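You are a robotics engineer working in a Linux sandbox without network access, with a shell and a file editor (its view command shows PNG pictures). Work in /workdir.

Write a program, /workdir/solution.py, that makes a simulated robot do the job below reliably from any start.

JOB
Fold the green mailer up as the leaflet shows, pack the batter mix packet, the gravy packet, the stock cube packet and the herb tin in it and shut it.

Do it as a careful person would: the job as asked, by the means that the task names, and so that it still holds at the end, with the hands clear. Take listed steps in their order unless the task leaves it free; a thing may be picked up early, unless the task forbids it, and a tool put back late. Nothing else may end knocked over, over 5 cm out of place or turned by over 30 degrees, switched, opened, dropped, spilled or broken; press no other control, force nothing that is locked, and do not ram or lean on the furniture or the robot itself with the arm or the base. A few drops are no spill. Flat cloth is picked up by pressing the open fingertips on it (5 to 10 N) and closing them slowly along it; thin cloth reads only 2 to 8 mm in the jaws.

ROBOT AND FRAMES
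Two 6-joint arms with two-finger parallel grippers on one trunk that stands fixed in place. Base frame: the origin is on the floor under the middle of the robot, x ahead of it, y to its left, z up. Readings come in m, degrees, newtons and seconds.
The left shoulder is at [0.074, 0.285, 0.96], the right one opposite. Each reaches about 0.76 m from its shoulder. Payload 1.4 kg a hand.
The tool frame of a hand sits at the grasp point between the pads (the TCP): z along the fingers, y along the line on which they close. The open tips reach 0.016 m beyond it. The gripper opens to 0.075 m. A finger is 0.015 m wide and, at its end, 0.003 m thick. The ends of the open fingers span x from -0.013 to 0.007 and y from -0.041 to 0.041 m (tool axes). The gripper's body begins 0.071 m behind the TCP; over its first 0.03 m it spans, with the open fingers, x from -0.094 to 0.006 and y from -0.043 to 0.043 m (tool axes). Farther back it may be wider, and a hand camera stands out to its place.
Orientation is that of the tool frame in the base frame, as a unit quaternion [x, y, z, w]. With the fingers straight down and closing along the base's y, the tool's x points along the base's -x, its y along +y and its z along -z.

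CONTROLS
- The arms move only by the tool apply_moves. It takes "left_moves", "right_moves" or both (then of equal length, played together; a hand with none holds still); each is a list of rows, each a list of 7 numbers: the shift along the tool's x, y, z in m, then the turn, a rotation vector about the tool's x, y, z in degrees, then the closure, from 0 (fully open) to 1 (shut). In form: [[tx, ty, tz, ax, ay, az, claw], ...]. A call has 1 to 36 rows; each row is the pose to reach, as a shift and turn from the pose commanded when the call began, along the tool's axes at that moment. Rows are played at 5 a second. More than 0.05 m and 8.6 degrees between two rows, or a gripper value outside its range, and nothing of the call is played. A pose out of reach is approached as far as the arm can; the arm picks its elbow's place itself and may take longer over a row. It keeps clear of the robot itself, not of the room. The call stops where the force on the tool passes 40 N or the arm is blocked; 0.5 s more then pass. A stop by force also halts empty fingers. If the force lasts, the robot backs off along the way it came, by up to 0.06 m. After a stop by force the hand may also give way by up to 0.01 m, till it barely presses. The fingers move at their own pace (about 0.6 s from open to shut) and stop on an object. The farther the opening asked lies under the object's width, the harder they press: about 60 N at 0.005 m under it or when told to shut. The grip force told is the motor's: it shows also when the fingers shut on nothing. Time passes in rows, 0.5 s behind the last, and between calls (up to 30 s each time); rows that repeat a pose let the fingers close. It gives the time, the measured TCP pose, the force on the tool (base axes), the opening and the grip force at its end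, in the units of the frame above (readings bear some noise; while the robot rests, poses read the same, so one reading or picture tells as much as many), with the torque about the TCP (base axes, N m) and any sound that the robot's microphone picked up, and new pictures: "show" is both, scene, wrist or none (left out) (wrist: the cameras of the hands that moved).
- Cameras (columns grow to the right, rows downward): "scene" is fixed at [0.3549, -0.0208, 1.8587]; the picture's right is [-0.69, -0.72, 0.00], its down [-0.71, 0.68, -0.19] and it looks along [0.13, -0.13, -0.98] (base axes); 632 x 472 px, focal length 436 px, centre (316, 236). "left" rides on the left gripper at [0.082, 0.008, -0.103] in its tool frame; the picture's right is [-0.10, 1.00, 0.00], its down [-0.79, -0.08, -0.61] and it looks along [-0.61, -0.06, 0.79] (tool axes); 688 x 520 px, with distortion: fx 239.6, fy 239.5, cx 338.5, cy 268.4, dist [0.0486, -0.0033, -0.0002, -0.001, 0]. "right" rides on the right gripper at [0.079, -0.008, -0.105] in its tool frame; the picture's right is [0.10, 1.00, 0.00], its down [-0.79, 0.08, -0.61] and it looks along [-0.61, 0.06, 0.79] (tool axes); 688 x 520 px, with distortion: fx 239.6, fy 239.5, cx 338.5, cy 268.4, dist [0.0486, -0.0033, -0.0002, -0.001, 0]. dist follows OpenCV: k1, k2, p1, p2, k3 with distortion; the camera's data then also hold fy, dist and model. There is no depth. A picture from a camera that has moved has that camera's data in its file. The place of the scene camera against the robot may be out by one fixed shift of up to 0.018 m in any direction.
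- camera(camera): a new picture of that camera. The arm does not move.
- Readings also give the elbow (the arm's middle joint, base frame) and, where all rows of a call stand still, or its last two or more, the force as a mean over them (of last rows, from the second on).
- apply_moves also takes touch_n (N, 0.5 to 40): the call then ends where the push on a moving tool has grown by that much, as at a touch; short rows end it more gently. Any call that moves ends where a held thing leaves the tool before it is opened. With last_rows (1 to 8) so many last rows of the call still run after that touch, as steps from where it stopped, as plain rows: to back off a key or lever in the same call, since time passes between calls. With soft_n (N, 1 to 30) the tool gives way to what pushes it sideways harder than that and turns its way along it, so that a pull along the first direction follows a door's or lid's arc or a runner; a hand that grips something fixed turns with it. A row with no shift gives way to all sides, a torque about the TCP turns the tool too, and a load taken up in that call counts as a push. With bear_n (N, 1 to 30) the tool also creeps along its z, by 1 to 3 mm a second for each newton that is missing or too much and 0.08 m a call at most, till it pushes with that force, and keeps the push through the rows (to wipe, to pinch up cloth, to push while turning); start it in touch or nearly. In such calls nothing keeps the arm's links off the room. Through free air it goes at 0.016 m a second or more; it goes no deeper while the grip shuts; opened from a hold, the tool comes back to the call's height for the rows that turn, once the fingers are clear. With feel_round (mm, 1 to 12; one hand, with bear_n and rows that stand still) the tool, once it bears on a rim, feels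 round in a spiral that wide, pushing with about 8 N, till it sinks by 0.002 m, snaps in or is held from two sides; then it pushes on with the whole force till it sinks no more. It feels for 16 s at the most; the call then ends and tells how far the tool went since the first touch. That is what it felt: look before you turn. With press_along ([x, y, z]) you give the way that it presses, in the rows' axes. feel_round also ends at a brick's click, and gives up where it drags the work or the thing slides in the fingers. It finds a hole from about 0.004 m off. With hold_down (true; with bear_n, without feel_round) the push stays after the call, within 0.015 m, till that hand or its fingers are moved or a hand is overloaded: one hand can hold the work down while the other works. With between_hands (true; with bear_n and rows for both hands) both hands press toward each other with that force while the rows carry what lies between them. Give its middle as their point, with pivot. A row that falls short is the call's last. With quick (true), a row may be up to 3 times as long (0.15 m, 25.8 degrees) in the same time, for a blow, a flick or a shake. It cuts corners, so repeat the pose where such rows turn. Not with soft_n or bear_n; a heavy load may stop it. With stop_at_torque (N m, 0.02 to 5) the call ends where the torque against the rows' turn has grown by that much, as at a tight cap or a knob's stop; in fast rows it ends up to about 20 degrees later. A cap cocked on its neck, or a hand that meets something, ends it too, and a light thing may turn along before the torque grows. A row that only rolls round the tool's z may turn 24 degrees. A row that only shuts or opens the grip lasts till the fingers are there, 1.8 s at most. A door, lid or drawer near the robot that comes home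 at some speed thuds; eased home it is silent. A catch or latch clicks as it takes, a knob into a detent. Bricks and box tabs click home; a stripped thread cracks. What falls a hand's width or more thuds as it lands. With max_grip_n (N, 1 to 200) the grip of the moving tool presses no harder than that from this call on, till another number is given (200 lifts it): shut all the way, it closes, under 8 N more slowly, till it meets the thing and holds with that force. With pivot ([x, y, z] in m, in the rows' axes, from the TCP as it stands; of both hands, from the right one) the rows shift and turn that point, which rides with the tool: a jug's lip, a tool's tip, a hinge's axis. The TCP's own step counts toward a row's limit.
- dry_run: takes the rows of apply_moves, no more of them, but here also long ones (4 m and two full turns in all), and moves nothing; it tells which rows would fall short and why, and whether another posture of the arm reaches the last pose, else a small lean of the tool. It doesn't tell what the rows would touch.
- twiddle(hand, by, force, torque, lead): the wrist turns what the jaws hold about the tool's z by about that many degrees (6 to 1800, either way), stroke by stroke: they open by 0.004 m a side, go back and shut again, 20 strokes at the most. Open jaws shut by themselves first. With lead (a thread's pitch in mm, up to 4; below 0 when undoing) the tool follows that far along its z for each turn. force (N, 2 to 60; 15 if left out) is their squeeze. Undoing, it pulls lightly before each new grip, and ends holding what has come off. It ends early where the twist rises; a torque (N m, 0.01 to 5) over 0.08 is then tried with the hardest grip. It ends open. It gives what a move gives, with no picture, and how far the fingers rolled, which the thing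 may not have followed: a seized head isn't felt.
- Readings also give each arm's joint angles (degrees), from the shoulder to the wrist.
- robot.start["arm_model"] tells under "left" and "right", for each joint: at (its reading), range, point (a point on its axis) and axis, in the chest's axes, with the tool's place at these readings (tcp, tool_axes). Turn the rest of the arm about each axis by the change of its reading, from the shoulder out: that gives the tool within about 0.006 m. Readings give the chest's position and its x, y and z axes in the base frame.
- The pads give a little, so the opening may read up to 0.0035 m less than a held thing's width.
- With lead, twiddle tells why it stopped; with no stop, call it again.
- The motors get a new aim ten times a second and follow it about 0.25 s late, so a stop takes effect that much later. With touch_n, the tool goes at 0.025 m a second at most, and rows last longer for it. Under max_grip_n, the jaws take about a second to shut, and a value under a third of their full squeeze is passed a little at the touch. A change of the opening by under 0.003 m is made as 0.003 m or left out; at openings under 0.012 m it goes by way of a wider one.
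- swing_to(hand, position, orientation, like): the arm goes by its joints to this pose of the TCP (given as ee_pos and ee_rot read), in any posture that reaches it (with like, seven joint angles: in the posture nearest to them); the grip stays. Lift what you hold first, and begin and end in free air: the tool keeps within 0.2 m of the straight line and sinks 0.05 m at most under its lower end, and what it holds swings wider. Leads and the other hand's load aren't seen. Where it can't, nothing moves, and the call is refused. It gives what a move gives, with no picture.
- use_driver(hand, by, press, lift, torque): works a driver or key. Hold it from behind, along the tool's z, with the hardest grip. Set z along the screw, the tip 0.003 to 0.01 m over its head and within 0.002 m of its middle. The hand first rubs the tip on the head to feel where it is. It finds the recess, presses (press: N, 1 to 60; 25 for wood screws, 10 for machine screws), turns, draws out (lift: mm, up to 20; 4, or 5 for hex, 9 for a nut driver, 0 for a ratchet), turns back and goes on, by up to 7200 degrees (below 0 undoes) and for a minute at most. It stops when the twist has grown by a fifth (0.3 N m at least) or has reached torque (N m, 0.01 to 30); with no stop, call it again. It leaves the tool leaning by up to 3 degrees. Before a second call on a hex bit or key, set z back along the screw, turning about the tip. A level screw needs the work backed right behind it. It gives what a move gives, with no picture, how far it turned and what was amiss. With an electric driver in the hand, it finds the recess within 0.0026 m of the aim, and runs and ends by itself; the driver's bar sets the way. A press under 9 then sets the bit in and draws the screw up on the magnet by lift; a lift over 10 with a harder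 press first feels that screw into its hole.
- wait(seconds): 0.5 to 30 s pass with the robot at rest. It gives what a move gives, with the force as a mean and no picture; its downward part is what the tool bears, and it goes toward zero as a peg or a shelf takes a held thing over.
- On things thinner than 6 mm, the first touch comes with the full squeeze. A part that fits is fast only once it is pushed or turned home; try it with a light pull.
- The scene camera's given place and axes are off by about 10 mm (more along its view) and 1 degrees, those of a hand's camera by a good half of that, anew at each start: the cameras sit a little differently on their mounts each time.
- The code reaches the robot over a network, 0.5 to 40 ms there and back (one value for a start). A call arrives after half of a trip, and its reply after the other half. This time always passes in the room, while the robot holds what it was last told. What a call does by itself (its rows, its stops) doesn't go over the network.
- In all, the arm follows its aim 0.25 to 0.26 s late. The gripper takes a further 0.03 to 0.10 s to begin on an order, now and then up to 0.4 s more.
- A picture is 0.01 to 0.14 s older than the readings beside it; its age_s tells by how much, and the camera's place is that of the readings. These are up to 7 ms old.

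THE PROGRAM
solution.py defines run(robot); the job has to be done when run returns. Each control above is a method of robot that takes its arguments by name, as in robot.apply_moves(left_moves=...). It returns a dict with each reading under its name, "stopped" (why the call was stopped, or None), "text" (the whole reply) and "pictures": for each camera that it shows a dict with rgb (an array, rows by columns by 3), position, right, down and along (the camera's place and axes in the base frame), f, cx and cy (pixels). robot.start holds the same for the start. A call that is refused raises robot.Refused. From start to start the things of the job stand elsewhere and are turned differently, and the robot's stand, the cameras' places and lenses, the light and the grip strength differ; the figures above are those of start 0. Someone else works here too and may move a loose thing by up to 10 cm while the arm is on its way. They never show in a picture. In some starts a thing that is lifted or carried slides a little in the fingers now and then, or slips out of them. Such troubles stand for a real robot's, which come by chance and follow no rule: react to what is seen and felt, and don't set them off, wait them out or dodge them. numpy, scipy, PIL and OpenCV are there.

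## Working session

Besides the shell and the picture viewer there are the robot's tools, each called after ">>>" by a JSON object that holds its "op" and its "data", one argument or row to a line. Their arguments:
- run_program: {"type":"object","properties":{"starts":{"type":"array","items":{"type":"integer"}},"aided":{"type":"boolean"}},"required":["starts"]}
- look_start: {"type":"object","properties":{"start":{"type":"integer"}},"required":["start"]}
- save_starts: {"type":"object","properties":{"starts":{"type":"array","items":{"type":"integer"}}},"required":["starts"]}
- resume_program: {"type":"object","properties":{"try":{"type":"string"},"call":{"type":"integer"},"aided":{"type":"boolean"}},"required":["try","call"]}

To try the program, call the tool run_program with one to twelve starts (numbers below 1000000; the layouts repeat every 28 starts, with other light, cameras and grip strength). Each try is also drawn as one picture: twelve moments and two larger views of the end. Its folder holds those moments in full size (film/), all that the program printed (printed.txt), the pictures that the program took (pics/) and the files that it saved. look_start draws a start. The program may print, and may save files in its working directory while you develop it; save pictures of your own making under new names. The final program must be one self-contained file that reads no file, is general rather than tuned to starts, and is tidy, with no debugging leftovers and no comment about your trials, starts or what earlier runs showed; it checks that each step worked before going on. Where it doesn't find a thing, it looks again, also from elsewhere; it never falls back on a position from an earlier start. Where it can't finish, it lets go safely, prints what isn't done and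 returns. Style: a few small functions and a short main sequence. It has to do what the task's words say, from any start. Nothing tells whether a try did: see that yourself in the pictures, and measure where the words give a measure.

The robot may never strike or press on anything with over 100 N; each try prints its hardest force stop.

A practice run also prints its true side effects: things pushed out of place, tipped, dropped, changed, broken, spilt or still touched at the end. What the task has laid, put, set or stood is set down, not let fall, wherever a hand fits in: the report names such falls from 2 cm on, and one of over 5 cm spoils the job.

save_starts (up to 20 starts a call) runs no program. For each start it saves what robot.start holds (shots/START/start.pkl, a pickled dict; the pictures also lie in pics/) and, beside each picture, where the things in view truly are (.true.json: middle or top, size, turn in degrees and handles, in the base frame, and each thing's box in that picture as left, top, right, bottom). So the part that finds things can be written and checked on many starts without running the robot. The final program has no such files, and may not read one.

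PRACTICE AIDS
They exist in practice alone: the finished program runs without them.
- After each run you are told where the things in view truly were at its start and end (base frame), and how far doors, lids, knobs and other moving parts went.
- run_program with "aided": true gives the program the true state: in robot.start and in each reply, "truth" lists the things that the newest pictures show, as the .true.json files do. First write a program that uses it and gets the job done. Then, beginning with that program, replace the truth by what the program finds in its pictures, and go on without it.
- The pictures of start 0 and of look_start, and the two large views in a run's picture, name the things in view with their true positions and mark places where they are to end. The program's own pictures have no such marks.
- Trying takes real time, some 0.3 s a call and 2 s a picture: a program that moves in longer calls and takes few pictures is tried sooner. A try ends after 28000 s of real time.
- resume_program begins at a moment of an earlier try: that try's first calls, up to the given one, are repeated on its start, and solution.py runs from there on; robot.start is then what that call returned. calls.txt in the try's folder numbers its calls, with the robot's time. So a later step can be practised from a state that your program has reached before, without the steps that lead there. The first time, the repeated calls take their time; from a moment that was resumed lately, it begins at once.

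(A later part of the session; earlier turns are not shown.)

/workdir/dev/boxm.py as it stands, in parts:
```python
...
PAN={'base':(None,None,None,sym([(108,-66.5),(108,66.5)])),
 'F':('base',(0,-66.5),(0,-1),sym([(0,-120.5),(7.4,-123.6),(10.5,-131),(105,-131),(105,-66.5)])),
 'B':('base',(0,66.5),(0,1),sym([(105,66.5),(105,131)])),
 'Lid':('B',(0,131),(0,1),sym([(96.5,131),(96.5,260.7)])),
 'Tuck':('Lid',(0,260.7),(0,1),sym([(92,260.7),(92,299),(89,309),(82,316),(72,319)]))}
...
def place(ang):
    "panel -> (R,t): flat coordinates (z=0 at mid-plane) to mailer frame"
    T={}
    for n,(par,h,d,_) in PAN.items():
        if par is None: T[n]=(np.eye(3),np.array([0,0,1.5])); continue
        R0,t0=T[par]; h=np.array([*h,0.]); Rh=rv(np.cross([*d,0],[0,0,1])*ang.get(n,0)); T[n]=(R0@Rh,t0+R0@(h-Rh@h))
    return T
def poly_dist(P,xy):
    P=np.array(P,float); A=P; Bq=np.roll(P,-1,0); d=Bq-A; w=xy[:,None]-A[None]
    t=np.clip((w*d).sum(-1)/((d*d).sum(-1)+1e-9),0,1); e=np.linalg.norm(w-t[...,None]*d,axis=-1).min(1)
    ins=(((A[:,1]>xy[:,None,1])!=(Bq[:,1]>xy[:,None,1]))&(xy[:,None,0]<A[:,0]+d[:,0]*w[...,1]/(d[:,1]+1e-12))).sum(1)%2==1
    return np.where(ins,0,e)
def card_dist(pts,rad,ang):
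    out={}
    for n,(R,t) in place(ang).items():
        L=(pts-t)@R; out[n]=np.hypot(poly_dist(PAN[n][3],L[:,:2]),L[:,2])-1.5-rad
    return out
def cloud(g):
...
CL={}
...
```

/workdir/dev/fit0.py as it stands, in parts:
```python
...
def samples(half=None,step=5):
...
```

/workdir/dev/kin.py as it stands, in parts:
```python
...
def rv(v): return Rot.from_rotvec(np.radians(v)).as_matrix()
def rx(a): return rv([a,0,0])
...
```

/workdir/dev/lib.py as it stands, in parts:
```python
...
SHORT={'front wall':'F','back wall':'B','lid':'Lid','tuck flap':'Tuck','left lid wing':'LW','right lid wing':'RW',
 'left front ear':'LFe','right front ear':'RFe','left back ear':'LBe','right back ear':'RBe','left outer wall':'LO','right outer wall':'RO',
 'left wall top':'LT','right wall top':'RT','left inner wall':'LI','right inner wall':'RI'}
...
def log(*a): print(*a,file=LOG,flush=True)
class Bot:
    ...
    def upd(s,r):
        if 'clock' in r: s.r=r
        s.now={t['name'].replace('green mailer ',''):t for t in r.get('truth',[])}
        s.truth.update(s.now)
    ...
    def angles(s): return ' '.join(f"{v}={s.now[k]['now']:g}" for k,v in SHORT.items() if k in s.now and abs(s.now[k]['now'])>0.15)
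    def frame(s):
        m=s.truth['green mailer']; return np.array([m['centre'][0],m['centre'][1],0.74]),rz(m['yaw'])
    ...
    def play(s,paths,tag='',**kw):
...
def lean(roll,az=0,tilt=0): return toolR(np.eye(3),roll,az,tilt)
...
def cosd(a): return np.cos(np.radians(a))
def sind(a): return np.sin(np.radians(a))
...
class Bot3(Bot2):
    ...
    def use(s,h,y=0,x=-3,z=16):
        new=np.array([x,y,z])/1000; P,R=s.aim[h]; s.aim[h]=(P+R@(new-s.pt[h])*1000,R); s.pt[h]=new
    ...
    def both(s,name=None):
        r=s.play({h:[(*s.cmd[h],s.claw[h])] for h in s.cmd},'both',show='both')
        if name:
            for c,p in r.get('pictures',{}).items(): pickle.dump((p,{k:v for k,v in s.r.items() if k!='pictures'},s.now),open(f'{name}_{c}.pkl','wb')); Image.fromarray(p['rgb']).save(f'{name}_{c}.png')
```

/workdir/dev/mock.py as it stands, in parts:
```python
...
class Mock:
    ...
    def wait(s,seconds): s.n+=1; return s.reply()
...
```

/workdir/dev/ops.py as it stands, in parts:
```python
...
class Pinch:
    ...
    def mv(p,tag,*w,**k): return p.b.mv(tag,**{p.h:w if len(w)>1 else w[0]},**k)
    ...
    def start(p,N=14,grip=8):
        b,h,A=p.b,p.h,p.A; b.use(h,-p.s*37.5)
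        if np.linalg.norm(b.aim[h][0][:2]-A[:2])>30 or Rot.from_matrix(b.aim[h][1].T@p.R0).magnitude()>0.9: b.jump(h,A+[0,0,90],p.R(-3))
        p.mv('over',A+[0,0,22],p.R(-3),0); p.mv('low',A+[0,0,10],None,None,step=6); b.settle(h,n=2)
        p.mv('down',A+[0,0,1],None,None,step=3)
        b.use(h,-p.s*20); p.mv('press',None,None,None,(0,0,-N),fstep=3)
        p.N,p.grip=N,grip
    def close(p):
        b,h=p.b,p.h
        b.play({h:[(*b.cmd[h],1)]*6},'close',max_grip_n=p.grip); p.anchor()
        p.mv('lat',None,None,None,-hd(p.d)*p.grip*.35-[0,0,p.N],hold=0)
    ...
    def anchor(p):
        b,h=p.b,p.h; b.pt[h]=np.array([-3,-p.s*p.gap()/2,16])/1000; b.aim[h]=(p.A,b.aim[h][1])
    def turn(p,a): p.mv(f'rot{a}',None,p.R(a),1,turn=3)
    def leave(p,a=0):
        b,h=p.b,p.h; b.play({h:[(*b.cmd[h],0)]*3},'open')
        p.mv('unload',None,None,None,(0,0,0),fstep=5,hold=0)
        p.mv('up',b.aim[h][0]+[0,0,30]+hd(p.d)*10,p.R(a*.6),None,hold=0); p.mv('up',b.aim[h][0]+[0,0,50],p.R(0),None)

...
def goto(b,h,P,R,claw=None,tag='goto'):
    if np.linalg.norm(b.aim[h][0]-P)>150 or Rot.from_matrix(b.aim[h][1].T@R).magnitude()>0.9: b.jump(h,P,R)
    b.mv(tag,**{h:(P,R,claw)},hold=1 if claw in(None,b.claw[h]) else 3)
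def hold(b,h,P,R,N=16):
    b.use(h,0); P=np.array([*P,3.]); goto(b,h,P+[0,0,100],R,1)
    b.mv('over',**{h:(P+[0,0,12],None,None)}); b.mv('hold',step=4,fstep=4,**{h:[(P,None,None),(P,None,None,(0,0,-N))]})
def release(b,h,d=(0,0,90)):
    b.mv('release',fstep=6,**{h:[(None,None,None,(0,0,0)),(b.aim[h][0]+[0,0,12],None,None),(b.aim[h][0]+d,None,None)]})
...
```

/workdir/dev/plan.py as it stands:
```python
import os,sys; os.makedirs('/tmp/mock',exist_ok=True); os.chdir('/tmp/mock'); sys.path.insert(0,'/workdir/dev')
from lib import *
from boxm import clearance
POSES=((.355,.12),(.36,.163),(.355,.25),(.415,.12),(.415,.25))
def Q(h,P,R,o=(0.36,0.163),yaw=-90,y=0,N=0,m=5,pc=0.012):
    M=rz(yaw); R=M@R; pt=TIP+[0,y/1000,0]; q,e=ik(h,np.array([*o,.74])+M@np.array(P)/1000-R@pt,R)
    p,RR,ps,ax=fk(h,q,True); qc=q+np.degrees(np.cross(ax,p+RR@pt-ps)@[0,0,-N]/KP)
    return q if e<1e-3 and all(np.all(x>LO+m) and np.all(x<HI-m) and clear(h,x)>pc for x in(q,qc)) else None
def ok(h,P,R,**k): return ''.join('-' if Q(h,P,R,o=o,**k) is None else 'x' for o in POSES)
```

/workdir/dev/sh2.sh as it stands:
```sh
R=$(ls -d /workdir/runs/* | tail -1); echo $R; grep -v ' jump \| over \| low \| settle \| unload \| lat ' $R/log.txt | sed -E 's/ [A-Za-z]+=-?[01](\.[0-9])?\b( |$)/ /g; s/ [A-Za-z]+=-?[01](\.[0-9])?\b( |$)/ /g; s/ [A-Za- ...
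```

```bash
cd /workdir; cat > solution.py <<'E'
import sys; sys.path.insert(0,'/workdir/dev')
from ops import *
@guard
def run(robot):
    b=Bot3(robot,'/workdir/runs/040_start21/st/118.pkl'); h='left'
    p=Pinch(b,h,(-40,-61),-90,0,12); p.N,p.grip=16,11
    for k in range(3): b.wait(30)
    p.leave(22); b.wait(5); b.wait(30)
    p.start(16,11); p.close()
    for a in (11,22,33,44): p.anchor(); p.turn(a)
    p.leave(44); b.wait(5)
    b.use(h,0); b.mv(left=((-60,-20,160),None,0)); b.both('s0')
E
python3 dev/mock.py 21 /workdir/runs/040_start21/st/r118.pkl; grep -n '!\|EXC' /tmp/mock/log.txt | head -30
```

```text
mock done 28 calls 29 s
```

>>> {"op": "resume_program", "data": {
  "try": "040_start21",
  "call": 118,
  "aided": true
}}

```text
start 21: the program ran to its end; ended at 375 s after 28 calls; force stops 1, the hardest at 50 N; side effects: none; picture: runs/041_start21/film.png
truly, at the start (base frame, m): green mailer middle [0.414, 0.092, 0.741], turned -101.0 degrees; batter mix packet middle [0.533, -0.244, 0.755], turned -33.0 degrees; green mailer inside top [0.418, 0.091, 0.743], turned -101.0 degrees; gravy packet middle [0.489, -0.304, 0.754], turned -38.0 degrees; stock cube packet middle [0.445, -0.363, 0.753], turned -34.0 degrees; herb tin middle [0.401, -0.423, 0.754], turned -39.0 degrees; green mailer right front ear middle [0.291, -0.021, 0.741], turned to -0.0 degrees (shut 90.0, open 0.0); green mailer front wall middle [0.317, 0.112, 0.741], turned to 0.0 degrees (shut 90.0, open 0.0); green mailer right outer wall middle [0.386, -0.046, 0.741], turned to 0.0 degrees (shut 90.0, open 0.0); green mailer right wall top middle [0.378, -0.081, 0.741], turned to 0.0 degrees (shut 90.0, open 0.0); green mailer right inner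 wall middle [0.371, -0.116, 0.741], turned to 0.0 degrees (shut 90.0, open 0.0); green mailer right back ear middle [0.483, -0.06, 0.741], turned to 0.0 degrees (shut 90.0, open 0.0); small steel tray middle [0.469, -0.331, 0.746], turned -36.0 degrees; green mailer left front ear middle [0.345, 0.243, 0.741], turned to -0.0 degrees (shut 90.0, open 0.0); green mailer back wall middle [0.511, 0.072, 0.741], turned to -0.0 degrees (shut 90.0, open 0.0); green mailer left outer wall middle [0.442, 0.23, 0.741], turned to 0.0 degrees (shut 90.0, open 0.0)
truly, at the end (base frame, m): green mailer middle [0.384, 0.16, 0.742], turned -89.0 degrees; batter mix packet middle [0.533, -0.244, 0.755], turned -33.0 degrees; green mailer inside top [0.388, 0.16, 0.743], turned -89.0 degrees; gravy packet middle [0.489, -0.304, 0.754], turned -38.0 degrees; stock cube packet middle [0.445, -0.363, 0.753], turned -34.0 degrees; herb tin middle [0.401, -0.423, 0.754], turned -39.0 degrees; green mailer front wall middle [0.305, 0.158, 0.771], turned to 66.4 degrees (shut 90.0, open 0.0); green mailer left front ear middle [0.302, 0.293, 0.77], turned to 0.0 degrees (shut 90.0, open 0.0); green mailer left outer wall middle [0.381, 0.301, 0.742], turned to 0.6 degrees (shut 90.0, open 0.0); green mailer left inner wall middle [0.379, 0.354, 0.771], turned to 62.1 degrees (shut 90.0, open 0.0); green mailer left wall top middle [0.38, 0.336, 0.742], turned to 1.0 degrees (shut 90.0, open 0.0); green mailer back wall middle [0.483, 0.162, 0.742], turned to -0.0 degrees (shut 90.0, open 0.0); green mailer left back ear middle [0.479, 0.297, 0.742], turned to 0.3 degrees (shut 90.0, open 0.0); green mailer right front ear middle [0.308, 0.023, 0.77], turned to 0.2 degrees (shut 90.0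, open 0.0); green mailer right outer wall middle [0.387, 0.019, 0.742], turned to 0.5 degrees (shut 90.0, open 0.0); small steel tray middle [0.469, -0.331, 0.746], turned -36.0 degrees
truly, parts that move: green mailer right front ear turns from 90 (shut) to 0 (open) degrees: -0 at the start, -0 to 0.2 on the way, 0.2 at the end; green mailer front wall turns from 90 (shut) to 0 (open) degrees: 0 at the start, 0 to 117.5 on the way, 66.4 at the end; green mailer right outer wall turns from 90 (shut) to 0 (open) degrees: 0 at the start, 0 to 0.5 on the way, 0.5 at the end; green mailer right wall top turns from 90 (shut) to 0 (open) degrees: 0 at the start, -0.6 to 0 on the way, -0.5 at the end; green mailer right inner wall turns from 90 (shut) to 0 (open) degrees: 0 at the start, 0 to 21.8 on the way, 21.8 at the end; green mailer right back ear turns from 90 (shut) to 0 (open) degrees: 0 at the start, 0 to 0.4 on the way, 0.3 at the end; green mailer left front ear turns from 90 (shut) to 0 (open) degrees: -0 at the start, -0 to -0 on the way, 0 at the end; green mailer back wall turns from 90 (shut) to 0 (open) degrees: -0 at the start, -0 to 0.1 on the way, -0 at the end
```

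```bash
cd /workdir; dev/sh2.sh 80 | sed 's/| r(55[^|]*//'
```

```text
/workdir/runs/041_start21
#119 wait | l(-38 -44.5 3.4) e(2 16 1) F(0 -3 19) g2 | M(-0 1 2 y0 t0) F=108.8 LI=62.5  
#120 wait | l(-38 -44.3 3.4) e(2 17 1) F(0 -3 18) g2 | M(-0 1 2 y0 t0) F=108.8 LI=62.5  
#121 wait | l(-38 -44.1 3.3) e(2 17 1) F(0 -2 18) g2 | M(1 1 2 y0 t0) F=108.8 LI=62.5  
#122 open | l(-37 -73.8 15.4) e(3 -13 13) F(0 -4 29) g73 | M(1 1 2 y0 t0) F=63.5 LI=62.5  
#124 up | l(-40 -69.5 33.2) e(0 2 1) F(0 2 0) g75 | M(1 1 2 y0 t0) F=63.5 LI=62.5  
#125 up | l(-39 -69.6 81.3) e(1 1 -1) F(0 2 -1) g75 | M(1 1 2 y0 t0) F=63.5 LI=62.5  
#126 wait | l(-40 -69.5 81.0) e(0 1 -1) F(0 2 -1) g75 | M(1 1 2 y0 t0) F=63.5 LI=62.5  
#127 wait | l(-40 -69.5 81.0) e(0 1 -1) F(-1 1 0) g75 | M(1 1 2 y0 t0) F=63.5 LI=62.5  
#132 down | l(-42 -63.3 6.6) e(-2 -2 4) F(0 -3 13) g74 | M(1 1 2 y0 t0) F=63.5 LI=62.5  
#133 press | l(-44 -83.2 3.5) e(-4 -5 1) F(0 -5 30) g74 | M(1 1 2 y0 t0) F=63.5 LI=62.5  
#134 close | l(-44 -75.9 3.8) e(-4 3 2) F(1 -7 26) g58 | M(1 1 2 y0 t0) F=63.4 LI=62.5  
#136 rot11 | l(-40 -39.8 4.6) e(0 21 3) F(-1 -3 17) g7 | M(1 1 2 y0 t0) F=90.6 LI=62.5  
#137 rot22 | l(-39 -60.5 7.3) e(1 0 5) F(3 -8 22) g3 | M(1 1 1 y0 t0) F=108.9 LI=62.5  
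#138 rot33 | l(-38 -48.1 9.0) e(2 13 7) F(3 -8 26) g5 | M(-0 16 1 y1 t0) F=114.6 LI=62.3  
#139 rot44 | l(-37 -37.6 10.4) e(3 23 8) F(2 -6 28) g10 | M(-0 26 1 y2 t0) F=117.5 LI=62.2  
#140 open | l(-37 -57.9 33.8) e(0 0 0) F(0 2 14) g74 | M(-0 27 2 y1 t0) F=66.5 LI=62.1 STOP stopped in row 1 (left hand): the force on the tool passed its limit at 50 N (the readings are from after the stop); the commanded pose is now the measured one 
#142 up | l(-37 -68.1 62.7) e(0 0 -1) F(-1 3 0) g75 | M(-0 27 2 y1 t0) F=66.4 LI=62.1  
#143 up | l(-36 -65.9 113.1) e(1 2 -1) F(-1 2 0) g75 | M(-0 27 2 y1 t0) F=66.4 LI=62.1  
#144 wait | l(-36 -65.4 113.1) e(1 2 -1) F(-1 1 0) g75 | M(-0 27 2 y1 t0) F=66.4 LI=62.1  
#145  | l(-60 -18.9 156.7) e(0 1 -3) F(0 -2 -1) g75 | M(-0 27 2 y1 t0) F=66.4 LW=22.2 LI=62.1  
#146 both | l(-61 -20.7 156.4) e(-1 -1 -4) F(0 -2 0) g75 | M(-0 27 2 y1 t0) F=66.4 LI=62.1  
```

```bash
cd /workdir; cat > solution.py <<'E'
import sys,time; sys.path.insert(0,'/workdir/dev')
from ops import *
@guard
def run(robot):
    b=Bot3(robot,'/workdir/runs/040_start21/st/118.pkl'); h='left'
    for T in (5,10,15,30,60,120,240):
        t=time.time()
        for k in range(max(1,T//30)): r=robot.wait(seconds=min(T,30))
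        b.upd(r); log('held',T,b.angles(),'real',round(time.time()-t,1))
        b.play({h:[(*b.cmd[h],0.1)]*4},'open'); b.play({h:[(*b.cmd[h],1)]*6},'close',max_grip_n=11)
E
```

```text
(no output)
```

>>> {"op": "resume_program", "data": {
  "try": "040_start21",
  "call": 118,
  "aided": true
}}

```text
start 21: the program ran to its end; ended at 741 s after 32 calls; force stops 0; side effects: kit box is still touched; kit box front is still touched; picture: runs/042_start21/film.png
truly, at the start (base frame, m): green mailer middle [0.414, 0.092, 0.741], turned -101.0 degrees; batter mix packet middle [0.533, -0.244, 0.755], turned -33.0 degrees; green mailer inside top [0.418, 0.091, 0.743], turned -101.0 degrees; gravy packet middle [0.489, -0.304, 0.754], turned -38.0 degrees; stock cube packet middle [0.445, -0.363, 0.753], turned -34.0 degrees; herb tin middle [0.401, -0.423, 0.754], turned -39.0 degrees; green mailer right front ear middle [0.291, -0.021, 0.741], turned to -0.0 degrees (shut 90.0, open 0.0); green mailer front wall middle [0.317, 0.112, 0.741], turned to 0.0 degrees (shut 90.0, open 0.0); green mailer right outer wall middle [0.386, -0.046, 0.741], turned to 0.0 degrees (shut 90.0, open 0.0); green mailer right wall top middle [0.378, -0.081, 0.741], turned to 0.0 degrees (shut 90.0, open 0.0); green mailer right inner wall middle [0.371, -0.116, 0.741], turned to 0.0 degrees (shut 90.0, open 0.0); green mailer right back ear middle [0.483, -0.06, 0.741], turned to 0.0 degrees (shut 90.0, open 0.0); small steel tray middle [0.469, -0.331, 0.746], turned -36.0 degrees; green mailer left front ear middle [0.345, 0.243, 0.741], turned to -0.0 degrees (shut 90.0, open 0.0); green mailer back wall middle [0.511, 0.072, 0.741], turned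 to -0.0 degrees (shut 90.0, open 0.0); green mailer left outer wall middle [0.442, 0.23, 0.741], turned to 0.0 degrees (shut 90.0, open 0.0)
truly, at the end (base frame, m): green mailer middle [0.359, 0.158, 0.742], turned -91.0 degrees; batter mix packet middle [0.533, -0.244, 0.755], turned -33.0 degrees; green mailer inside top [0.363, 0.158, 0.743], turned -91.0 degrees; gravy packet middle [0.489, -0.304, 0.754], turned -38.0 degrees; stock cube packet middle [0.445, -0.363, 0.753], turned -34.0 degrees; herb tin middle [0.401, -0.423, 0.754], turned -39.0 degrees; green mailer front wall middle [0.302, 0.159, 0.772], turned to 107.7 degrees (shut 90.0, open 0.0); green mailer left front ear middle [0.304, 0.294, 0.771], turned to 0.0 degrees (shut 90.0, open 0.0); green mailer left outer wall middle [0.361, 0.299, 0.742], turned to 0.0 degrees (shut 90.0, open 0.0); green mailer left inner wall middle [0.362, 0.353, 0.77], turned to 62.3 degrees (shut 90.0, open 0.0); green mailer back wall middle [0.458, 0.157, 0.742], turned to -0.0 degrees (shut 90.0, open 0.0); green mailer right front ear middle [0.3, 0.024, 0.771], turned to 0.2 degrees (shut 90.0, open 0.0); green mailer left back ear middle [0.459, 0.292, 0.742], turned to 0.0 degrees (shut 90.0, open 0.0); green mailer right outer wall middle [0.357, 0.017, 0.742], turned to 0.0 degrees (shut 90.0, open 0.0); green mailer right wall top middle [0.356, -0.018, 0.742], turned to -0.5 degrees (shut 90.0, open 0.0); green mailer right back ear middle [0.455, 0.022, 0.742], turned to 0.2 degrees (shut 90.0, open 0.0)
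truly, parts that move: green mailer right front ear turns from 90 (shut) to 0 (open) degrees: -0 at the start, -0 to 0.2 on the way, 0.2 at the end; green mailer front wall turns from 90 (shut) to 0 (open) degrees: 0 at the start, 0 to 108.8 on the way, 107.7 at the end; green mailer right outer wall turns from 90 (shut) to 0 (open) degrees: 0 at the start, 0 to 0.1 on the way, 0 at the end; green mailer right wall top turns from 90 (shut) to 0 (open) degrees: 0 at the start, -0.6 to 0 on the way, -0.5 at the end; green mailer right inner wall turns from 90 (shut) to 0 (open) degrees: 0 at the start, 0 to 0 on the way, 0 at the end; green mailer right back ear turns from 90 (shut) to 0 (open) degrees: 0 at the start, 0 to 0.2 on the way, 0.2 at the end; green mailer left front ear turns from 90 (shut) to 0 (open) degrees: -0 at the start, -0 to -0 on the way, 0 at the end; green mailer back wall turns from 90 (shut) to 0 (open) degrees: -0 at the start, -0 to -0 on the way, -0 at the end
```

```bash
cd /workdir; dev/sh2.sh 80 | sed 's/| r(55[^|]*//'
```

```text
/workdir/runs/042_start21
held 5 F=108.8 LI=62.5 real 8.3
#119 open | l(-38 -71.2 13.8) e(2 -10 12) F(0 -3 29) g66 | M(-0 1 2 y0 t0) F=61.7 LI=62.5  
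#120 close | l(-37 -44.5 2.6) e(3 16 1) F(1 -3 18) g3 | M(-0 1 1 y0 t0) F=108.3 LI=62.5  
held 10 F=108.3 LI=62.5 real 15.5
#121 open | l(-37 -72.2 14.0) e(3 -11 12) F(0 -3 27) g66 | M(-0 1 2 y0 t0) F=63 LI=62.5  
#122 close | l(-37 -44.9 2.5) e(3 16 0) F(-1 -3 21) g3 | M(1 1 1 y0 t0) F=108 LI=62.5  
held 15 F=108 LI=62.5 real 21.8
#123 open | l(-38 -72.3 14.1) e(2 -11 12) F(1 -3 28) g66 | M(1 1 2 y0 t0) F=63 LI=62.5  
#124 close | l(-37 -45.0 2.1) e(3 16 0) F(0 -2 19) g3 | M(1 1 1 y0 t0) F=108.1 LI=62.5  
held 30 F=108.2 LI=62.4 real 43.5
#125 open | l(-37 -72.3 14.2) e(3 -11 12) F(0 -4 28) g66 | M(1 1 2 y0 t0) F=63 LI=62.4  
#126 close | l(-37 -44.4 2.5) e(3 17 0) F(0 -3 18) g2 | M(1 1 2 y0 t0) F=108.4 LI=62.4  
held 60 F=108.5 LI=62.4 real 93.6
#127 open | l(-37 -71.7 14.1) e(3 -11 12) F(0 -4 28) g66 | M(1 1 2 y0 t0) F=63.3 LI=62.4  
#128 close | l(-37 -44.4 2.5) e(3 17 1) F(-1 -2 22) g3 | M(1 1 1 y-1 t0) F=108 LI=62.4  
held 120 F=108.1 LI=62.4 real 157.9
#129 open | l(-37 -71.6 14.1) e(3 -11 12) F(2 -3 30) g66 | M(1 1 2 y-1 t0) F=63.3 LI=62.4  
#130 close | l(-37 -44.2 2.6) e(3 17 1) F(-1 -3 19) g3 | M(1 1 1 y-1 t0) F=108 LI=62.4  
held 240 F=108.2 LI=62.3 real 319.1
#131 open | l(-37 -70.8 14.0) e(3 -10 12) F(1 -4 28) g66 | M(1 2 2 y-1 t0) F=63.3 LI=62.3  
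#132 close | l(-37 -43.4 2.4) e(3 18 0) F(-1 -2 23) g3 | M(2 2 2 y-1 t0) F=107.7 LI=62.3  
```

```bash
cd /workdir; cat >> dev/plan.py <<'E'
from boxm import place,card_dist,cloud,CL
def onp(n,x,y,off,ang):
    "point of panel n at flat (x,y), off mm toward its inner face"
    R,t=place(ang)[n]; return R@np.array([x,y,off])+t
def clr(tip,R,ang,g=0,y=0,skip=12,free=()):
    if g not in CL: CL[g]=cloud(g)
    P,r,part=CL[g]; W=np.array(tip)+(P-[-3,y,16])@R.T; D=card_dist(W,r,ang); D['table']=W[:,2]-r
    fing=(part==0)&(P[:,2]<16-skip); body=part==1
    return min([(D[k][body].min(),k+'/b') for k in D]+[(D[k][fing].min(),k) for k in D if k not in free])
def orients(rolls=range(0,360,30),tilts=(15,30,45),azs=range(0,360,30)):
    return [(r,0,0) for r in rolls]+[(r,a,t) for r in rolls for t in tilts for a in azs]
def scan(h,samples,O,N=0,free=(),need=3,skip=12):
    "samples: (P,angles[,g,y]); returns [(clearance,name,orientation,q per pose per sample)]"
    out=[]
    for o in O:
        R=lean(*o); c=(999,''); 
        if Q(h,samples[0][0],R,N=N) is None: continue
        for s in samples:
            c=min(c,clr(s[0],R,s[1],*s[2:],free=free,skip=skip))
            if c[0]<need: break
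        if c[0]<need: continue
        qs=[]
        for p in POSES:
            qs.append([Q(h,s[0],R,o=p,N=N,y=s[3] if len(s)>3 else 0) for s in (samples[0],samples[len(samples)//2],samples[-1])])
            if any(q is None for q in qs[-1]): break
        else: out.append((round(c[0]),c[1],o,qs))
    return sorted(out,key=lambda x:-x[0])
def pgap(ql,qr,cl=1,cr=1): return round(1000*min(gap(a,b,cl,cr) for A,Bq in zip(ql,qr) for a,b in zip(A,Bq)))
def top(L,n=12): print(len(L),' '.join(f'{c}{k}{o}'.replace(' ','') for c,k,o,_ in L[:n]))
E
cat > /tmp/s1.py <<'E'
import sys; sys.path.insert(0,'/workdir/dev')
from plan import *
import time; t=time.time()
A0=dict(F=63,B=70,LI=65,RI=65,LW=25)
res={}
for n,h in(('LFe','left'),('LBe','left'),('RFe','right'),('RBe','right')):
    s=-1 if n[0]=='L' else 1; y=-1 if n[1]=='F' else 1
    S=[]
    for E in(-15,0,30,60,90,115,140):
        a=dict(A0); a[n]=max(E,0); b=dict(a); b[n]=E
        S.append((onp(n,s*147,y*(66.5+30),-5,b),a))
    print(n,[np.round(x[0]).astype(int).tolist() for x in S])
    res[n]=scan(h,S,orients(),free=(n,),need=0); top(res[n],25); print(time.time()-t)
pickle.dump(res,open('/tmp/ears.pkl','wb'))
E
python3 /tmp/s1.py
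```

```text
LFe [[-144, -94, 21], [-147, -85, 26], [-144, -65, 36], [-130, -50, 44], [-110, -43, 47], [-92, -44, 46], [-76, -53, 42]]
69 27F(150,0,0) 27LI(180,0,0) 24F(150,240,15) 24F(180,240,15) 23LW/b(60,330,15) 22F(0,300,30) 22F(30,330,15) 22LI(30,0,30) 22F(60,240,15) 21F(30,0,15) 21LI(150,270,15) 21F(180,240,30) 20F(30,300,15) 20LI/b(30,300,30) 20F(180,210,15) 20LI(180,270,15) 19F(60,30,45) 19LI(150,30,15) 19F(150,210,15) 19LI(180,30,15) 18F(30,30,15) 17LW/b(90,240,15) 17LW/b(120,240,15) 16F(30,270,15) 16LW/b(60,270,15)
14.666917324066162
LBe [[-144, 92, 24], [-147, 81, 28], [-144, 61, 35], [-130, 45, 41], [-110, 37, 44], [-92, 39, 43], [-76, 48, 40]]
10 15LI/b(0,60,45) 15B(0,90,45) 15LI/b(150,90,45) 13LW(180,120,45) 2LW/b(180,30,15) 1B(0,120,45) 1LI/b(30,90,45) 1LW/b(150,120,45) 1LW/b(180,60,15) 0LW/b(0,90,30)
22.580591917037964
RFe [[144, -94, 21], [147, -85, 26], [144, -65, 36], [130, -50, 44], [110, -43, 47], [92, -44, 46], [76, -53, 42]]
6 25RI/b(210,210,30) 24RI/b(180,180,30) 22RI(150,180,30) 19F(120,150,45) 17F(180,150,15) 10RI(150,180,45)
34.29276156425476
RBe [[144, 92, 24], [147, 81, 28], [144, 61, 35], [130, 45, 41], [110, 37, 44], [92, 39, 43], [76, 48, 40]]
12 17RW/b(210,120,30) 15RI/b(180,120,45) 12RW(180,120,30) 11RI(30,120,30) 9RW/b(210,150,30) 8RI(210,180,45) 4RI(30,150,30) 4RW/b(60,120,30) 4RI/b(210,120,45) 1RW/b(60,150,45) 1RW/b(180,150,30) 1RI/b(210,150,45)
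44.270705461502075
```

```bash
cd /workdir; cat >> dev/plan.py <<'E'
def slerp(Ra,Rb,f): return Ra@rv(f*Rot.from_matrix(Ra.T@Rb).as_rotvec(degrees=True))
def clr2(s,R,own,allow=12):
    "own panel may be met by the finger: counts with a bonus"
    tip,ang=s[:2]; g=s[2] if len(s)>2 else 0; y=s[3] if len(s)>3 else 0
    if g not in CL: CL[g]=cloud(g)
    P,r,part=CL[g]; W=np.array(tip)+(P-[-3,y,16])@R.T; D=card_dist(W,r,ang); D['table']=W[:,2]-r
    fing=(part==0)&(P[:,2]<4); body=part==1
    return min([(D[k][body].min(),k+'/b') for k in D]+[(D[k][fing].min()+(allow if k in own else 0),k) for k in D])
def one(h,s,R,own,need,N=0):
    y=s[3] if len(s)>3 else 0
    if Q(h,s[0],R,N=N,y=y) is None: return None
    c=clr2(s,R,own)
    if c[0]<need: return None
    qs=[]
    for p in POSES:
        qs.append(Q(h,s[0],R,o=p,N=N,y=y))
        if qs[-1] is None: return None
    return c,qs
def scan2(h,S,O,own,need=12,maxturn=110,most=250):
    ends=[[(o,r) for o in O for r in [one(h,s,lean(*o),own,need)] if r] for s in(S[0],S[-1])]
    print('ends',len(ends[0]),len(ends[1]))
    pairs=[]
    for a,ra in ends[0]:
        for b,rb in ends[1]:
            t=np.degrees(Rot.from_matrix(lean(*a).T@lean(*b)).magnitude())
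            if t<=maxturn: pairs.append((t/8-min(ra[0][0],rb[0][0],20),t,a,b,ra,rb))
    pairs.sort(key=lambda x:x[0]); out=[]
    for _,t,a,b,ra,rb in pairs[:most]:
        rs=[ra]
        for i in range(1,len(S)-1):
            rs.append(one(h,S[i],slerp(lean(*a),lean(*b),i/(len(S)-1)),own,need))
            if rs[-1] is None: break
        else:
            rs.append(rb); c=min(r[0] for r in rs); out.append((round(c[0]),c[1],(a,b,round(t)),list(zip(*[r[1] for r in rs]))))
    return sorted(out,key=lambda x:-x[0]+x[2][2]/20)
E
cat > /tmp/s1.py <<'E'
import sys; sys.path.insert(0,'/workdir/dev')
from plan import *
import time; t=time.time()
A0=dict(F=63,B=70,LI=65,RI=65,LW=25)
res={}
for n,h in(('LFe','left'),('LBe','left'),('RFe','right'),('RBe','right')):
    s=-1 if n[0]=='L' else 1; y=-1 if n[1]=='F' else 1
    S=[]
    for E in(0,28,56,84,112,140):
        a=dict(A0); a[n]=E
        S.append((onp(n,s*147,y*(66.5+34),-6,a),a))
    res[n]=scan2(h,S,orients(),(n,),need=11); print(n); top(res[n],14); print(time.time()-t)
pickle.dump(res,open('/tmp/ears.pkl','wb'))
E
python3 /tmp/s1.py
```

```text
ends 31 128
LFe
5 11LFe((180,270,30),(180,270,30),0) 11LFe((180,240,15),(180,300,15),15) 11LFe((180,240,15),(180,0,0),15) 11LFe((180,270,30),(180,240,15),19) 11LFe((60,240,30),(60,300,15),26)
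19.637585639953613
ends 5 49
LBe
4 11LBe((150,120,45),(150,120,30),15) 11LBe((150,120,45),(120,60,45),44) 11LBe((150,120,45),(180,60,30),55) 11LBe((0,90,45),(90,90,30),91)
36.64612054824829
ends 9 35
RFe
13 11RFe((240,210,30),(240,150,15),26) 11RFe((120,210,30),(120,150,30),30) 11RFe((180,210,30),(180,150,30),30) 11RFe((120,210,30),(150,180,30),37) 11RFe((120,210,30),(120,150,45),39) 11RFe((180,0,0),(150,150,45),54) 11RFe((120,210,30),(180,180,30),65) 11RFe((120,210,30),(180,150,30),72) 11RFe((120,210,30),(180,150,45),79) 11RFe((210,210,45),(120,150,45),84) 11RFe((240,210,30),(150,150,45),87) 11RFe((120,210,30),(30,210,30),90) 11RFe((120,210,30),(210,180,30),95)
52.73490262031555
ends 11 17
RBe
2 11RBe((60,120,30),(30,120,30),30) 11RBe((240,90,30),(240,180,45),54)
68.08752965927124
```

```bash
cd /workdir; cat >> dev/plan.py <<'E'
from boxm import poly_dist,PAN
def dense(W,step=4,turn=4):
    out=[]
    for (P0,R0),(P1,R1) in zip(W,W[1:]):
        P0,P1=np.array(P0,float),np.array(P1,float)
        n=int(1+max(np.linalg.norm(P1-P0)/step,np.degrees(Rot.from_matrix(R0.T@R1).magnitude())/turn))
        out+=[(P0+k/n*(P1-P0),slerp(R0,R1,k/n)) for k in range(n)]
    return out+[(np.array(W[-1][0],float),W[-1][1])]
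def fine(g):
    P=[]
    for z in np.arange(16,-60,-2.):
        x0=np.interp(z,[-71,-54,-16,16],[-70,-58,-30,-8]); x1=np.interp(z,[-54,-16,16],[6,5,2]); th=np.interp(z,[-54,-16,16],[21,6,1.5])
        for x in np.linspace(x0,x1,int((x1-x0)/3)+2):
            for s in(1,-1): P+=[(x,s*(g/2+th),z)]+([(x,s*(g/2+th*f),z) for f in(0,.33,.66)] if x in(x0,x1) else [])
    return np.array(P)
FINE=fine(0)
def pdist(n,W,ang):
    R,t=place(ang)[n]; L=(W-t)@R; m=np.abs(L[:,2])<12
    return np.hypot(poly_dist(PAN[n][3],L[m,:2]),L[m,2]).min()-1.5 if m.any() else 9
def sweep(h,W,ang,n,off=(0,0,0),full=True):
    "pushes panel n quasi-statically; returns E along the way, least clearance, IK"
    ang=dict(ang); ang.setdefault(n,0); Es=[]; c=(99,''); D=dense(W,2,2); bad=set()
    for i,(P,R) in enumerate(D):
        X=P+off+(FINE-[-3,0,16])@R.T
        while pdist(n,X,ang)<0.3 and ang[n]<180: ang[n]+=1
        Es.append(ang[n])
        if full and (i%6==0 or i==len(D)-1):
            k=clr(P+off,R,ang,free=(n,),skip=0); c=min(c,(round(k[0]),k[1],i*100//len(D)))
            if i%12==0 or i==len(D)-1: bad|={(j,i*10//len(D)) for j,p in enumerate(POSES) if Q(h,P,R,o=p) is None}
    return [Es[int(f*(len(Es)-1))] for f in np.linspace(0,1,9)],int(np.diff(Es).max()),c,sorted(bad)
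E
cat > /tmp/s1.py <<'E'
import sys; sys.path.insert(0,'/workdir/dev')
from plan import *
A0=dict(F=63,B=70,LI=65,RI=65,LW=25)
def ear(n,o0,o1,rho=34,e=42,E1=135):
    s=-1 if n[0]=='L' else 1; y=-1 if n[1]=='F' else 1; W=[]
    for E in np.linspace(-25,E1,9):
        a=dict(A0); a[n]=E; W.append((onp(n,s*(105+e),y*(66.5+rho),-5,a),slerp(lean(*o0),lean(*o1),max(0,E)/E1)))
    return [(W[0][0]-W[0][1][:,2]*60,W[0][1])]+W
for n,h,L in(('LBe','left',[((90,0,45),(180,90,45)),((90,0,45),(150,90,45)),((90,0,40),(135,60,40)),((120,30,45),(160,90,40))]),
  ('RBe','right',[((90,180,45),(30,120,30)),((90,180,45),(60,120,35)),((90,180,45),(30,120,45)),((90,170,45),(45,120,40))]),
  ('LFe','left',[((180,0,0),(180,0,0)),((150,0,0),(150,0,0)),((90,0,30),(60,330,15)),((90,0,30),(90,0,30))]),
  ('RFe','right',[((180,180,30),(180,180,30)),((120,180,30),(120,180,30)),((90,180,30),(120,150,30)),((90,180,30),(90,180,30))])):
    for o0,o1 in L: print(n,o0,o1,*sweep(h,ear(n,o0,o1),A0,n))
E
python3 /tmp/s1.py
```

```text
LBe (90, 0, 45) (180, 90, 45) [0, 0, 0, 2, 26, 50, 78, 107, 136] 3 (7, 'LI', 44) [(2, 0), (2, 1), (2, 2), (2, 3), (3, 0), (4, 0), (4, 1), (4, 2), (4, 3)]
LBe (90, 0, 45) (150, 90, 45) [0, 0, 0, 2, 26, 50, 77, 107, 136] 3 (8, 'LI', 44) [(2, 0), (2, 1), (2, 2), (2, 3), (3, 0), (4, 0), (4, 1), (4, 2), (4, 3)]
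LBe (90, 0, 40) (135, 60, 40) [0, 0, 0, 1, 24, 49, 77, 105, 133] 3 (14, 'LI', 43) [(2, 0), (2, 1), (3, 0), (4, 0), (4, 1), (4, 2), (4, 3)]
LBe (120, 30, 45) (160, 90, 40) [0, 0, 8, 15, 34, 55, 79, 107, 136] 5 (5, 'LI/b', 31) []
RBe (90, 180, 45) (30, 120, 30) [0, 0, 0, 2, 25, 48, 77, 106, 135] 3 (9, 'RI', 44) []
RBe (90, 180, 45) (60, 120, 35) [0, 0, 0, 2, 25, 48, 76, 105, 133] 3 (10, 'RI', 44) []
RBe (90, 180, 45) (30, 120, 45) [0, 0, 0, 2, 25, 48, 77, 106, 134] 3 (8, 'RI', 44) []
RBe (90, 170, 45) (45, 120, 40) [0, 0, 0, 5, 26, 49, 77, 105, 133] 3 (6, 'RI', 43) []
LFe (180, 0, 0) (180, 0, 0) [0, 0, 0, 14, 38, 61, 83, 108, 137] 3 (26, 'F', 31) []
LFe (150, 0, 0) (150, 0, 0) [0, 0, 2, 13, 34, 60, 84, 108, 138] 3 (23, 'F', 31) []
LFe (90, 0, 30) (60, 330, 15) [0, 0, 11, 29, 40, 59, 79, 104, 134] 3 (17, 'LI', 31) [(0, 0), (0, 1), (0, 2), (0, 3), (0, 5), (1, 0), (1, 1), (1, 2), (1, 3), (2, 2), (2, 3)]
LFe (90, 0, 30) (90, 0, 30) [0, 0, 11, 29, 38, 54, 75, 104, 136] 3 (17, 'LI', 31) [(0, 0), (0, 1), (0, 2), (0, 3), (0, 5), (1, 0), (1, 1), (1, 2), (1, 3), (1, 5), (2, 2), (2, 3)]
RFe (180, 180, 30) (180, 180, 30) [0, 0, 0, 9, 35, 59, 82, 107, 136] 3 (24, 'table', 31) []
RFe (120, 180, 30) (120, 180, 30) [0, 0, 11, 29, 41, 60, 79, 104, 135] 3 (25, 'table', 31) [(0, 0), (0, 1), (0, 2), (0, 3), (1, 0), (1, 1), (1, 2), (1, 3), (2, 0), (2, 1), (2, 2), (2, 3)]
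RFe (90, 180, 30) (120, 150, 30) [0, 0, 11, 29, 39, 57, 77, 104, 135] 3 (17, 'RI', 31) [(0, 0), (0, 1), (0, 2), (0, 3), (0, 5), (1, 0), (1, 1), (1, 2), (1, 3), (1, 5), (2, 0), (2, 1), (2, 2), (2, 3), (2, 5)]
RFe (90, 180, 30) (90, 180, 30) [0, 0, 11, 29, 38, 54, 75, 104, 136] 3 (17, 'RI', 31) [(0, 0), (0, 1), (0, 2), (0, 3), (0, 5), (1, 0), (1, 1), (1, 2), (1, 3), (1, 5), (2, 0), (2, 1), (2, 2), (2, 3), (2, 5)]
```

```bash
cd /workdir; cat > /tmp/s1.py <<'E'
import sys; sys.path.insert(0,'/workdir/dev')
from plan import *
A0=dict(F=63,B=70,LI=65,RI=65,LW=25)
def ear(n,o0,o1,rho=34,e=42,E1=135,E0=-30):
    s=-1 if n[0]=='L' else 1; y=-1 if n[1]=='F' else 1; W=[]
    for E in np.linspace(E0,E1,9):
        a=dict(A0); a[n]=E; W.append((onp(n,s*(105+e),y*(66.5+rho),-5,a),slerp(lean(*o0),lean(*o1),max(0,E)/E1)))
    return [(W[0][0]-W[0][1][:,2]*60,W[0][1])]+W
C={'LBe':('left',(110,15,32),(160,90,40)),'RBe':('right',(90,180,42),(45,120,38)),'LFe':('left',(170,0,10),(170,0,10)),'RFe':('right',(180,180,30),(180,180,30))}
paths={}
for n,(h,o0,o1) in C.items():
    W=ear(n,o0,o1); print(n,*sweep(h,W,A0,n))
    paths[n]=[[Q(h,*w,o=p,m=-5,pc=-1) for w in W[1::2]] for p in POSES]
for h,X,ns in(('left',-60,('RBe','RFe')),('right',60,('LBe','LFe'))):
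  for Y in(-20,10):
    A=dict(A0,F=85,B=85); out=[]
    for c,k,o,qs in scan(h,[((X,Y,3),A0),((X,Y,3),A)],orients(tilts=(15,30,40)),N=14,free=('base',),need=8,skip=14):
        g=[]
        for n in ns:
            H=[[q[0]]*5 for q in qs]; g.append(pgap(H,paths[n]) if h=='left' else pgap(paths[n],H))
        out.append((min(g),c,k,o))
    print(h,X,Y,sorted(out)[::-1][:8])
E
python3 /tmp/s1.py
```

```text
LBe [0, 0, 0, 4, 26, 52, 77, 106, 136] 3 (2, 'LW/b', 37) [(4, 0)]
RBe [0, 0, 0, 0, 21, 46, 75, 105, 133] 3 (12, 'RI', 50) [(4, 2)]
LFe [0, 0, 0, 3, 29, 54, 78, 107, 137] 3 (19, 'LI', 43) []
RFe [0, 0, 0, 5, 33, 57, 80, 106, 136] 3 (23, 'table', 31) []Traceback (most recent call last):
  File "/tmp/s1.py", line 20, in <module>
    H=[[q[0]]*5 for q in qs]; g.append(pgap(H,paths[n]) if h=='left' else pgap(paths[n],H))
                                       ~~~~^^^^^^^^^^^^
  File "/workdir/dev/plan.py", line 37, in pgap
    def pgap(ql,qr,cl=1,cr=1): return round(1000*min(gap(a,b,cl,cr) for A,Bq in zip(ql,qr) for a,b in zip(A,Bq)))
                                                 ~~~^^^^^^^^^^^^^^^^^^^^^^^^^^^^^^^^^^^^^^^^^^^^^^^^^^^^^^^^^^^^
  File "/workdir/dev/plan.py", line 37, in <genexpr>
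    def pgap(ql,qr,cl=1,cr=1): return round(1000*min(gap(a,b,cl,cr) for A,Bq in zip(ql,qr) for a,b in zip(A,Bq)))
                                                     ~~~^^^^^^^^^^^
  File "/workdir/dev/col.py", line 22, in gap
    a,b,r=segs('left',ql,cl); c,d,r2=segs('right',qr,cr); return (segdist(a,b,c,d)-r[:,None]-r2).min()
                                     ~~~~^^^^^^^^^^^^^^^
  File "/workdir/dev/col.py", line 10, in segs
    Fr=frames(h,q); A=[];B=[];r=[]
  File "/workdir/dev/col.py", line 7, in frames
    Ri=rod(A[i],np.radians(q[i]-Q0[i])); t=t+R@(P[i]-Ri@P[i]); R=R@Ri; out.append((R,R@P[i]+t))
                           ~^^^
TypeError: 'NoneType' object is not subscriptable
```

```bash
cd /workdir; sed -i 's/for a,b in zip(A,Bq)))/for a,b in zip(A,Bq) if a is not None and b is not None))/' dev/plan.py; sed -i "s/print(n,\*sweep(h,W,A0,n))/pass/" /tmp/s1.py; python3 /tmp/s1.py | sed 's/np.float64//g'
```

```text
left -60 -20 [(93, 9, 'LFe/b', (90, 30, 40)), (76, 11, 'LW/b', (90, 30, 30)), (76, 10, 'F/b', (120, 60, 15)), (64, 12, 'F/b', (120, 90, 15)), (49, 14, 'LW/b', (90, 60, 15)), (46, 16, 'Lid/b', (120, 120, 15)), (46, 8, 'LFe/b', (60, 30, 30)), (39, 17, 'table', (0, 0, 15))]
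left -60 10 [(87, 10, 'F/b', (120, 60, 30)), (49, 9, 'table', (180, 30, 30)), (38, 17, 'table', (0, 0, 15)), (36, 17, 'table', (0, 30, 15)), (33, 17, 'table', (0, 60, 15)), (22, 17, 'LW/b', (0, 0, 0)), (19, 14, 'table', (180, 30, 15)), (9, 17, 'table', (0, 90, 15))]
right 60 -20 [(43, 9, 'RFe/b', (90, 150, 40)), (42, 14, 'table', (90, 150, 30)), (32, 10, 'F/b', (60, 120, 15)), (7, 8, 'RFe/b', (120, 150, 30))]
right 60 10 [(48, 10, 'F/b', (60, 120, 30))]
```

```bash
cd /workdir; cat >> dev/ops.py <<'E'
from boxm import place
def slerp(Ra,Rb,f): return Ra@rv(f*Rot.from_matrix(Ra.T@Rb).as_rotvec(degrees=True))
def onp(n,x,y,off,ang):
    R,t=place(ang)[n]; return R@np.array([x,y,off])+t
def angs(b): return {v:b.truth[k]['now'] for k,v in SHORT.items() if k in b.truth}
def base_hold(b,h,N=14):
    s=1 if h=='right' else -1; hold(b,h,(s*60,-20),lean(90,90+s*60,29),N)
def ear(b,n,E1=140,rho=34,e=42):
    s=-1 if n[0]=='L' else 1; y=-1 if n[1]=='F' else 1; h='left' if s<0 else 'right'; A=angs(b); W=[]
    o0,o1={'LBe':((110,15,38),(160,90,40)),'RBe':((90,180,42),(45,120,38)),'LFe':((170,0,10),(170,0,10)),'RFe':((180,180,30),(180,180,30))}[n]
    for E in np.linspace(-30,E1,13):
        W.append((onp(n,s*(105+e),y*(66.5+rho),-5,{**A,n:E}),slerp(lean(*o0),lean(*o1),max(0,E)/E1),1))
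    b.use(h,0); P,R,_=W[0]; goto(b,h,P-R[:,2]*80+[0,0,20],R,1)
    b.mv('pre',step=20,**{h:[(P-R[:,2]*60,None,None),W[0]]})
    b.mv('ear90',step=14,turn=8,track=3,hold=0,**{h:W[1:10]}); b.mv('ear',step=14,turn=8,track=2,**{h:W[10:]}); b.wait(4)
    b.mv('back',step=20,turn=8,hold=0,**{h:W[-2:6:-1]+[(W[7][0]-W[7][1][:,2]*50+[0,0,25],None,None)]})
def roll_path(s,phi0,Y=-30,l=46):
    "(tip of the inner finger, R, gap)"
    n='RL'[s<0]; out=[]
    def pt(th,phi,al,g,off=-2): out.append((onp(n+'I',s*(180+l),Y,off,{n+'O':th,n+'T':max(0,phi-phi0)*90/(180-phi0),n+'I':phi-max(0,phi-phi0)*90/(180-phi0)}),rx(12)@lean(90,90+90*s,al),g))
    for th in np.arange(0,91,10): pt(th,phi0+th/90*max(15,60-phi0),np.interp(th+phi0,[22,110],[45,22]),np.interp(th,[30,90],[0,55]))
    p1=phi0+max(15,60-phi0)
    for phi in np.linspace(p1,180,10)[1:]: pt(90,phi,np.interp(phi,[100,175],[22,0]),np.interp(phi,[90,110,135,160,180],[66,62,48,31,16]))
    return [(P-s*g/2*R[:,1],R,1-g/75) for P,R,g in out]
def side_wall(b,s):
    h='left' if s<0 else 'right'; n='RL'[s<0]; W=roll_path(s,angs(b)[n+'I']); P,R,_=W[0]; b.use(h,0)
    P0=np.array([P[0]+s*30,P[1],max(8,P[2]-12)]); goto(b,h,P0+[0,0,100],R,1)
    b.mv('pre',**{h:(P0+[0,0,12],None,None)}); b.mv('low',step=6,track=2,**{h:[(P0,None,None),(P0-[s*25,0,0],None,None)]},max_grip_n=15)
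    for a,c in((1,4),(4,7),(7,10),(10,13),(13,15),(15,17),(17,19)): b.mv(f'roll{c}',step=12,turn=8,track=2,hold=0,**{h:W[a:c]})
    b.play({h:[(*b.cmd[h],1)]*6},'squeeze',max_grip_n=25)
E
cat > solution.py <<'E'
import sys,time; sys.path.insert(0,'/workdir/dev')
from ops import *
def back2(b,top=122):
    h='left'; R=lean(130,40,64); b.use(h,37.5*np.sign((R.T@[0,0,-1])[1]))
    goto(b,h,(-165,170,100),R,0)
    hold(b,'right',(75,-30),lean(200,160,38),N=17)
    b.mv(left=((-165,170,20),None,None)); b.mv('down',step=5,track=2,left=((-160,175,4),None,None))
    b.mv('under',step=8,track=3,left=((-108,212,4),None,None))
    def arc(a):
        az=np.interp(a,[10,50],[40,15]); return ((-105,66.5+145*cosd(a),3+145*sind(a)),lean(90+az,az,64),None)
    b.mv('arc',step=16,track=3,left=[arc(a) for a in np.arange(6,73,6)]); b.wait(4)
    b.mv('back',step=25,left=[arc(a) for a in(55,40,25)])
    b.mv('out',left=(b.aim[h][0]+[-80,-20,20],None,1)); b.use(h,0)
    def arc(a,X=-78):
        az=np.interp(a,[20,60,120],[25,10,0]); return ((X,66.5+120*cosd(a),3+120*sind(a)),lean(90+az,az,np.interp(a,[90,150],[58,45])),1)
    b.mv('pre',left=arc(17,-185)); b.mv('in',step=18,track=3,left=arc(17))
    for a0,a1 in((24,65),(72,top-4)): b.mv(f'arc{a1}',step=18,track=3,left=[arc(a) for a in np.linspace(a0,a1,7)])
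    b.wait(4); b.mv('back',step=25,left=[arc(a) for a in range(110,50,-10)])
    b.mv('out',left=(b.aim[h][0]+[-110,0,20],lean(115,25,50),None)); release(b,'right',(40,-10,80)); b.o=b.frame()[0]
@guard
def run(robot):
    b=Bot3(robot,'/workdir/runs/040_start21/st/118.pkl'); h='left'
    p=Pinch(b,h,(-40,-61),-90,0,12); p.N,p.grip=16,11
    b.wait(5); p.leave(22); b.o=b.frame()[0]
    b.use(h,0); b.mv(left=((-60,-20,160),None,0)); b.both()
    back2(b); b.both('s1')
    b.mv(left=((-190,-20,150),lean(90,30,29),1)); b.mv(right=((200,-40,150),lean(160,170,35),1))
    base_hold(b,'left'); ear(b,'RFe'); ear(b,'RBe'); b.mv(right=((220,-20,150),lean(90,180,35),1)); b.both('s2')
    side_wall(b,1); b.both('s3')
E
python3 dev/mock.py 21 /workdir/runs/040_start21/st/r118.pkl; grep -n -A1 '!\|EXC' /tmp/mock/log.txt | cut -c1-100| head -30
```

```text
mock done 69 calls 79 s
50:EXC KeyError('RI') [('run', 29), ('side_wall', 117)]
```

```bash
cd /workdir; python3 - <<'E'
import re
s=open('dev/ops.py').read()
s=s.replace("def angs(b): return {v:b.truth[k]['now'] for k,v in SHORT.items() if k in b.truth}","def angs(b): return {**{v:b.truth[k]['now'] for k,v in SHORT.items() if k in b.truth},**eval('dict(%s)'%os.environ.get('ANG',''))}")
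open('dev/ops.py','w').write(s)
E
ANG=F=63,B=70,RI=22 python3 dev/mock.py 21 /workdir/runs/040_start21/st/r118.pkl; grep -n -A1 '!\|EXC' /tmp/mock/log.txt | cut -c1-100| head -30
```

```text
mock done 92 calls 101 s
```

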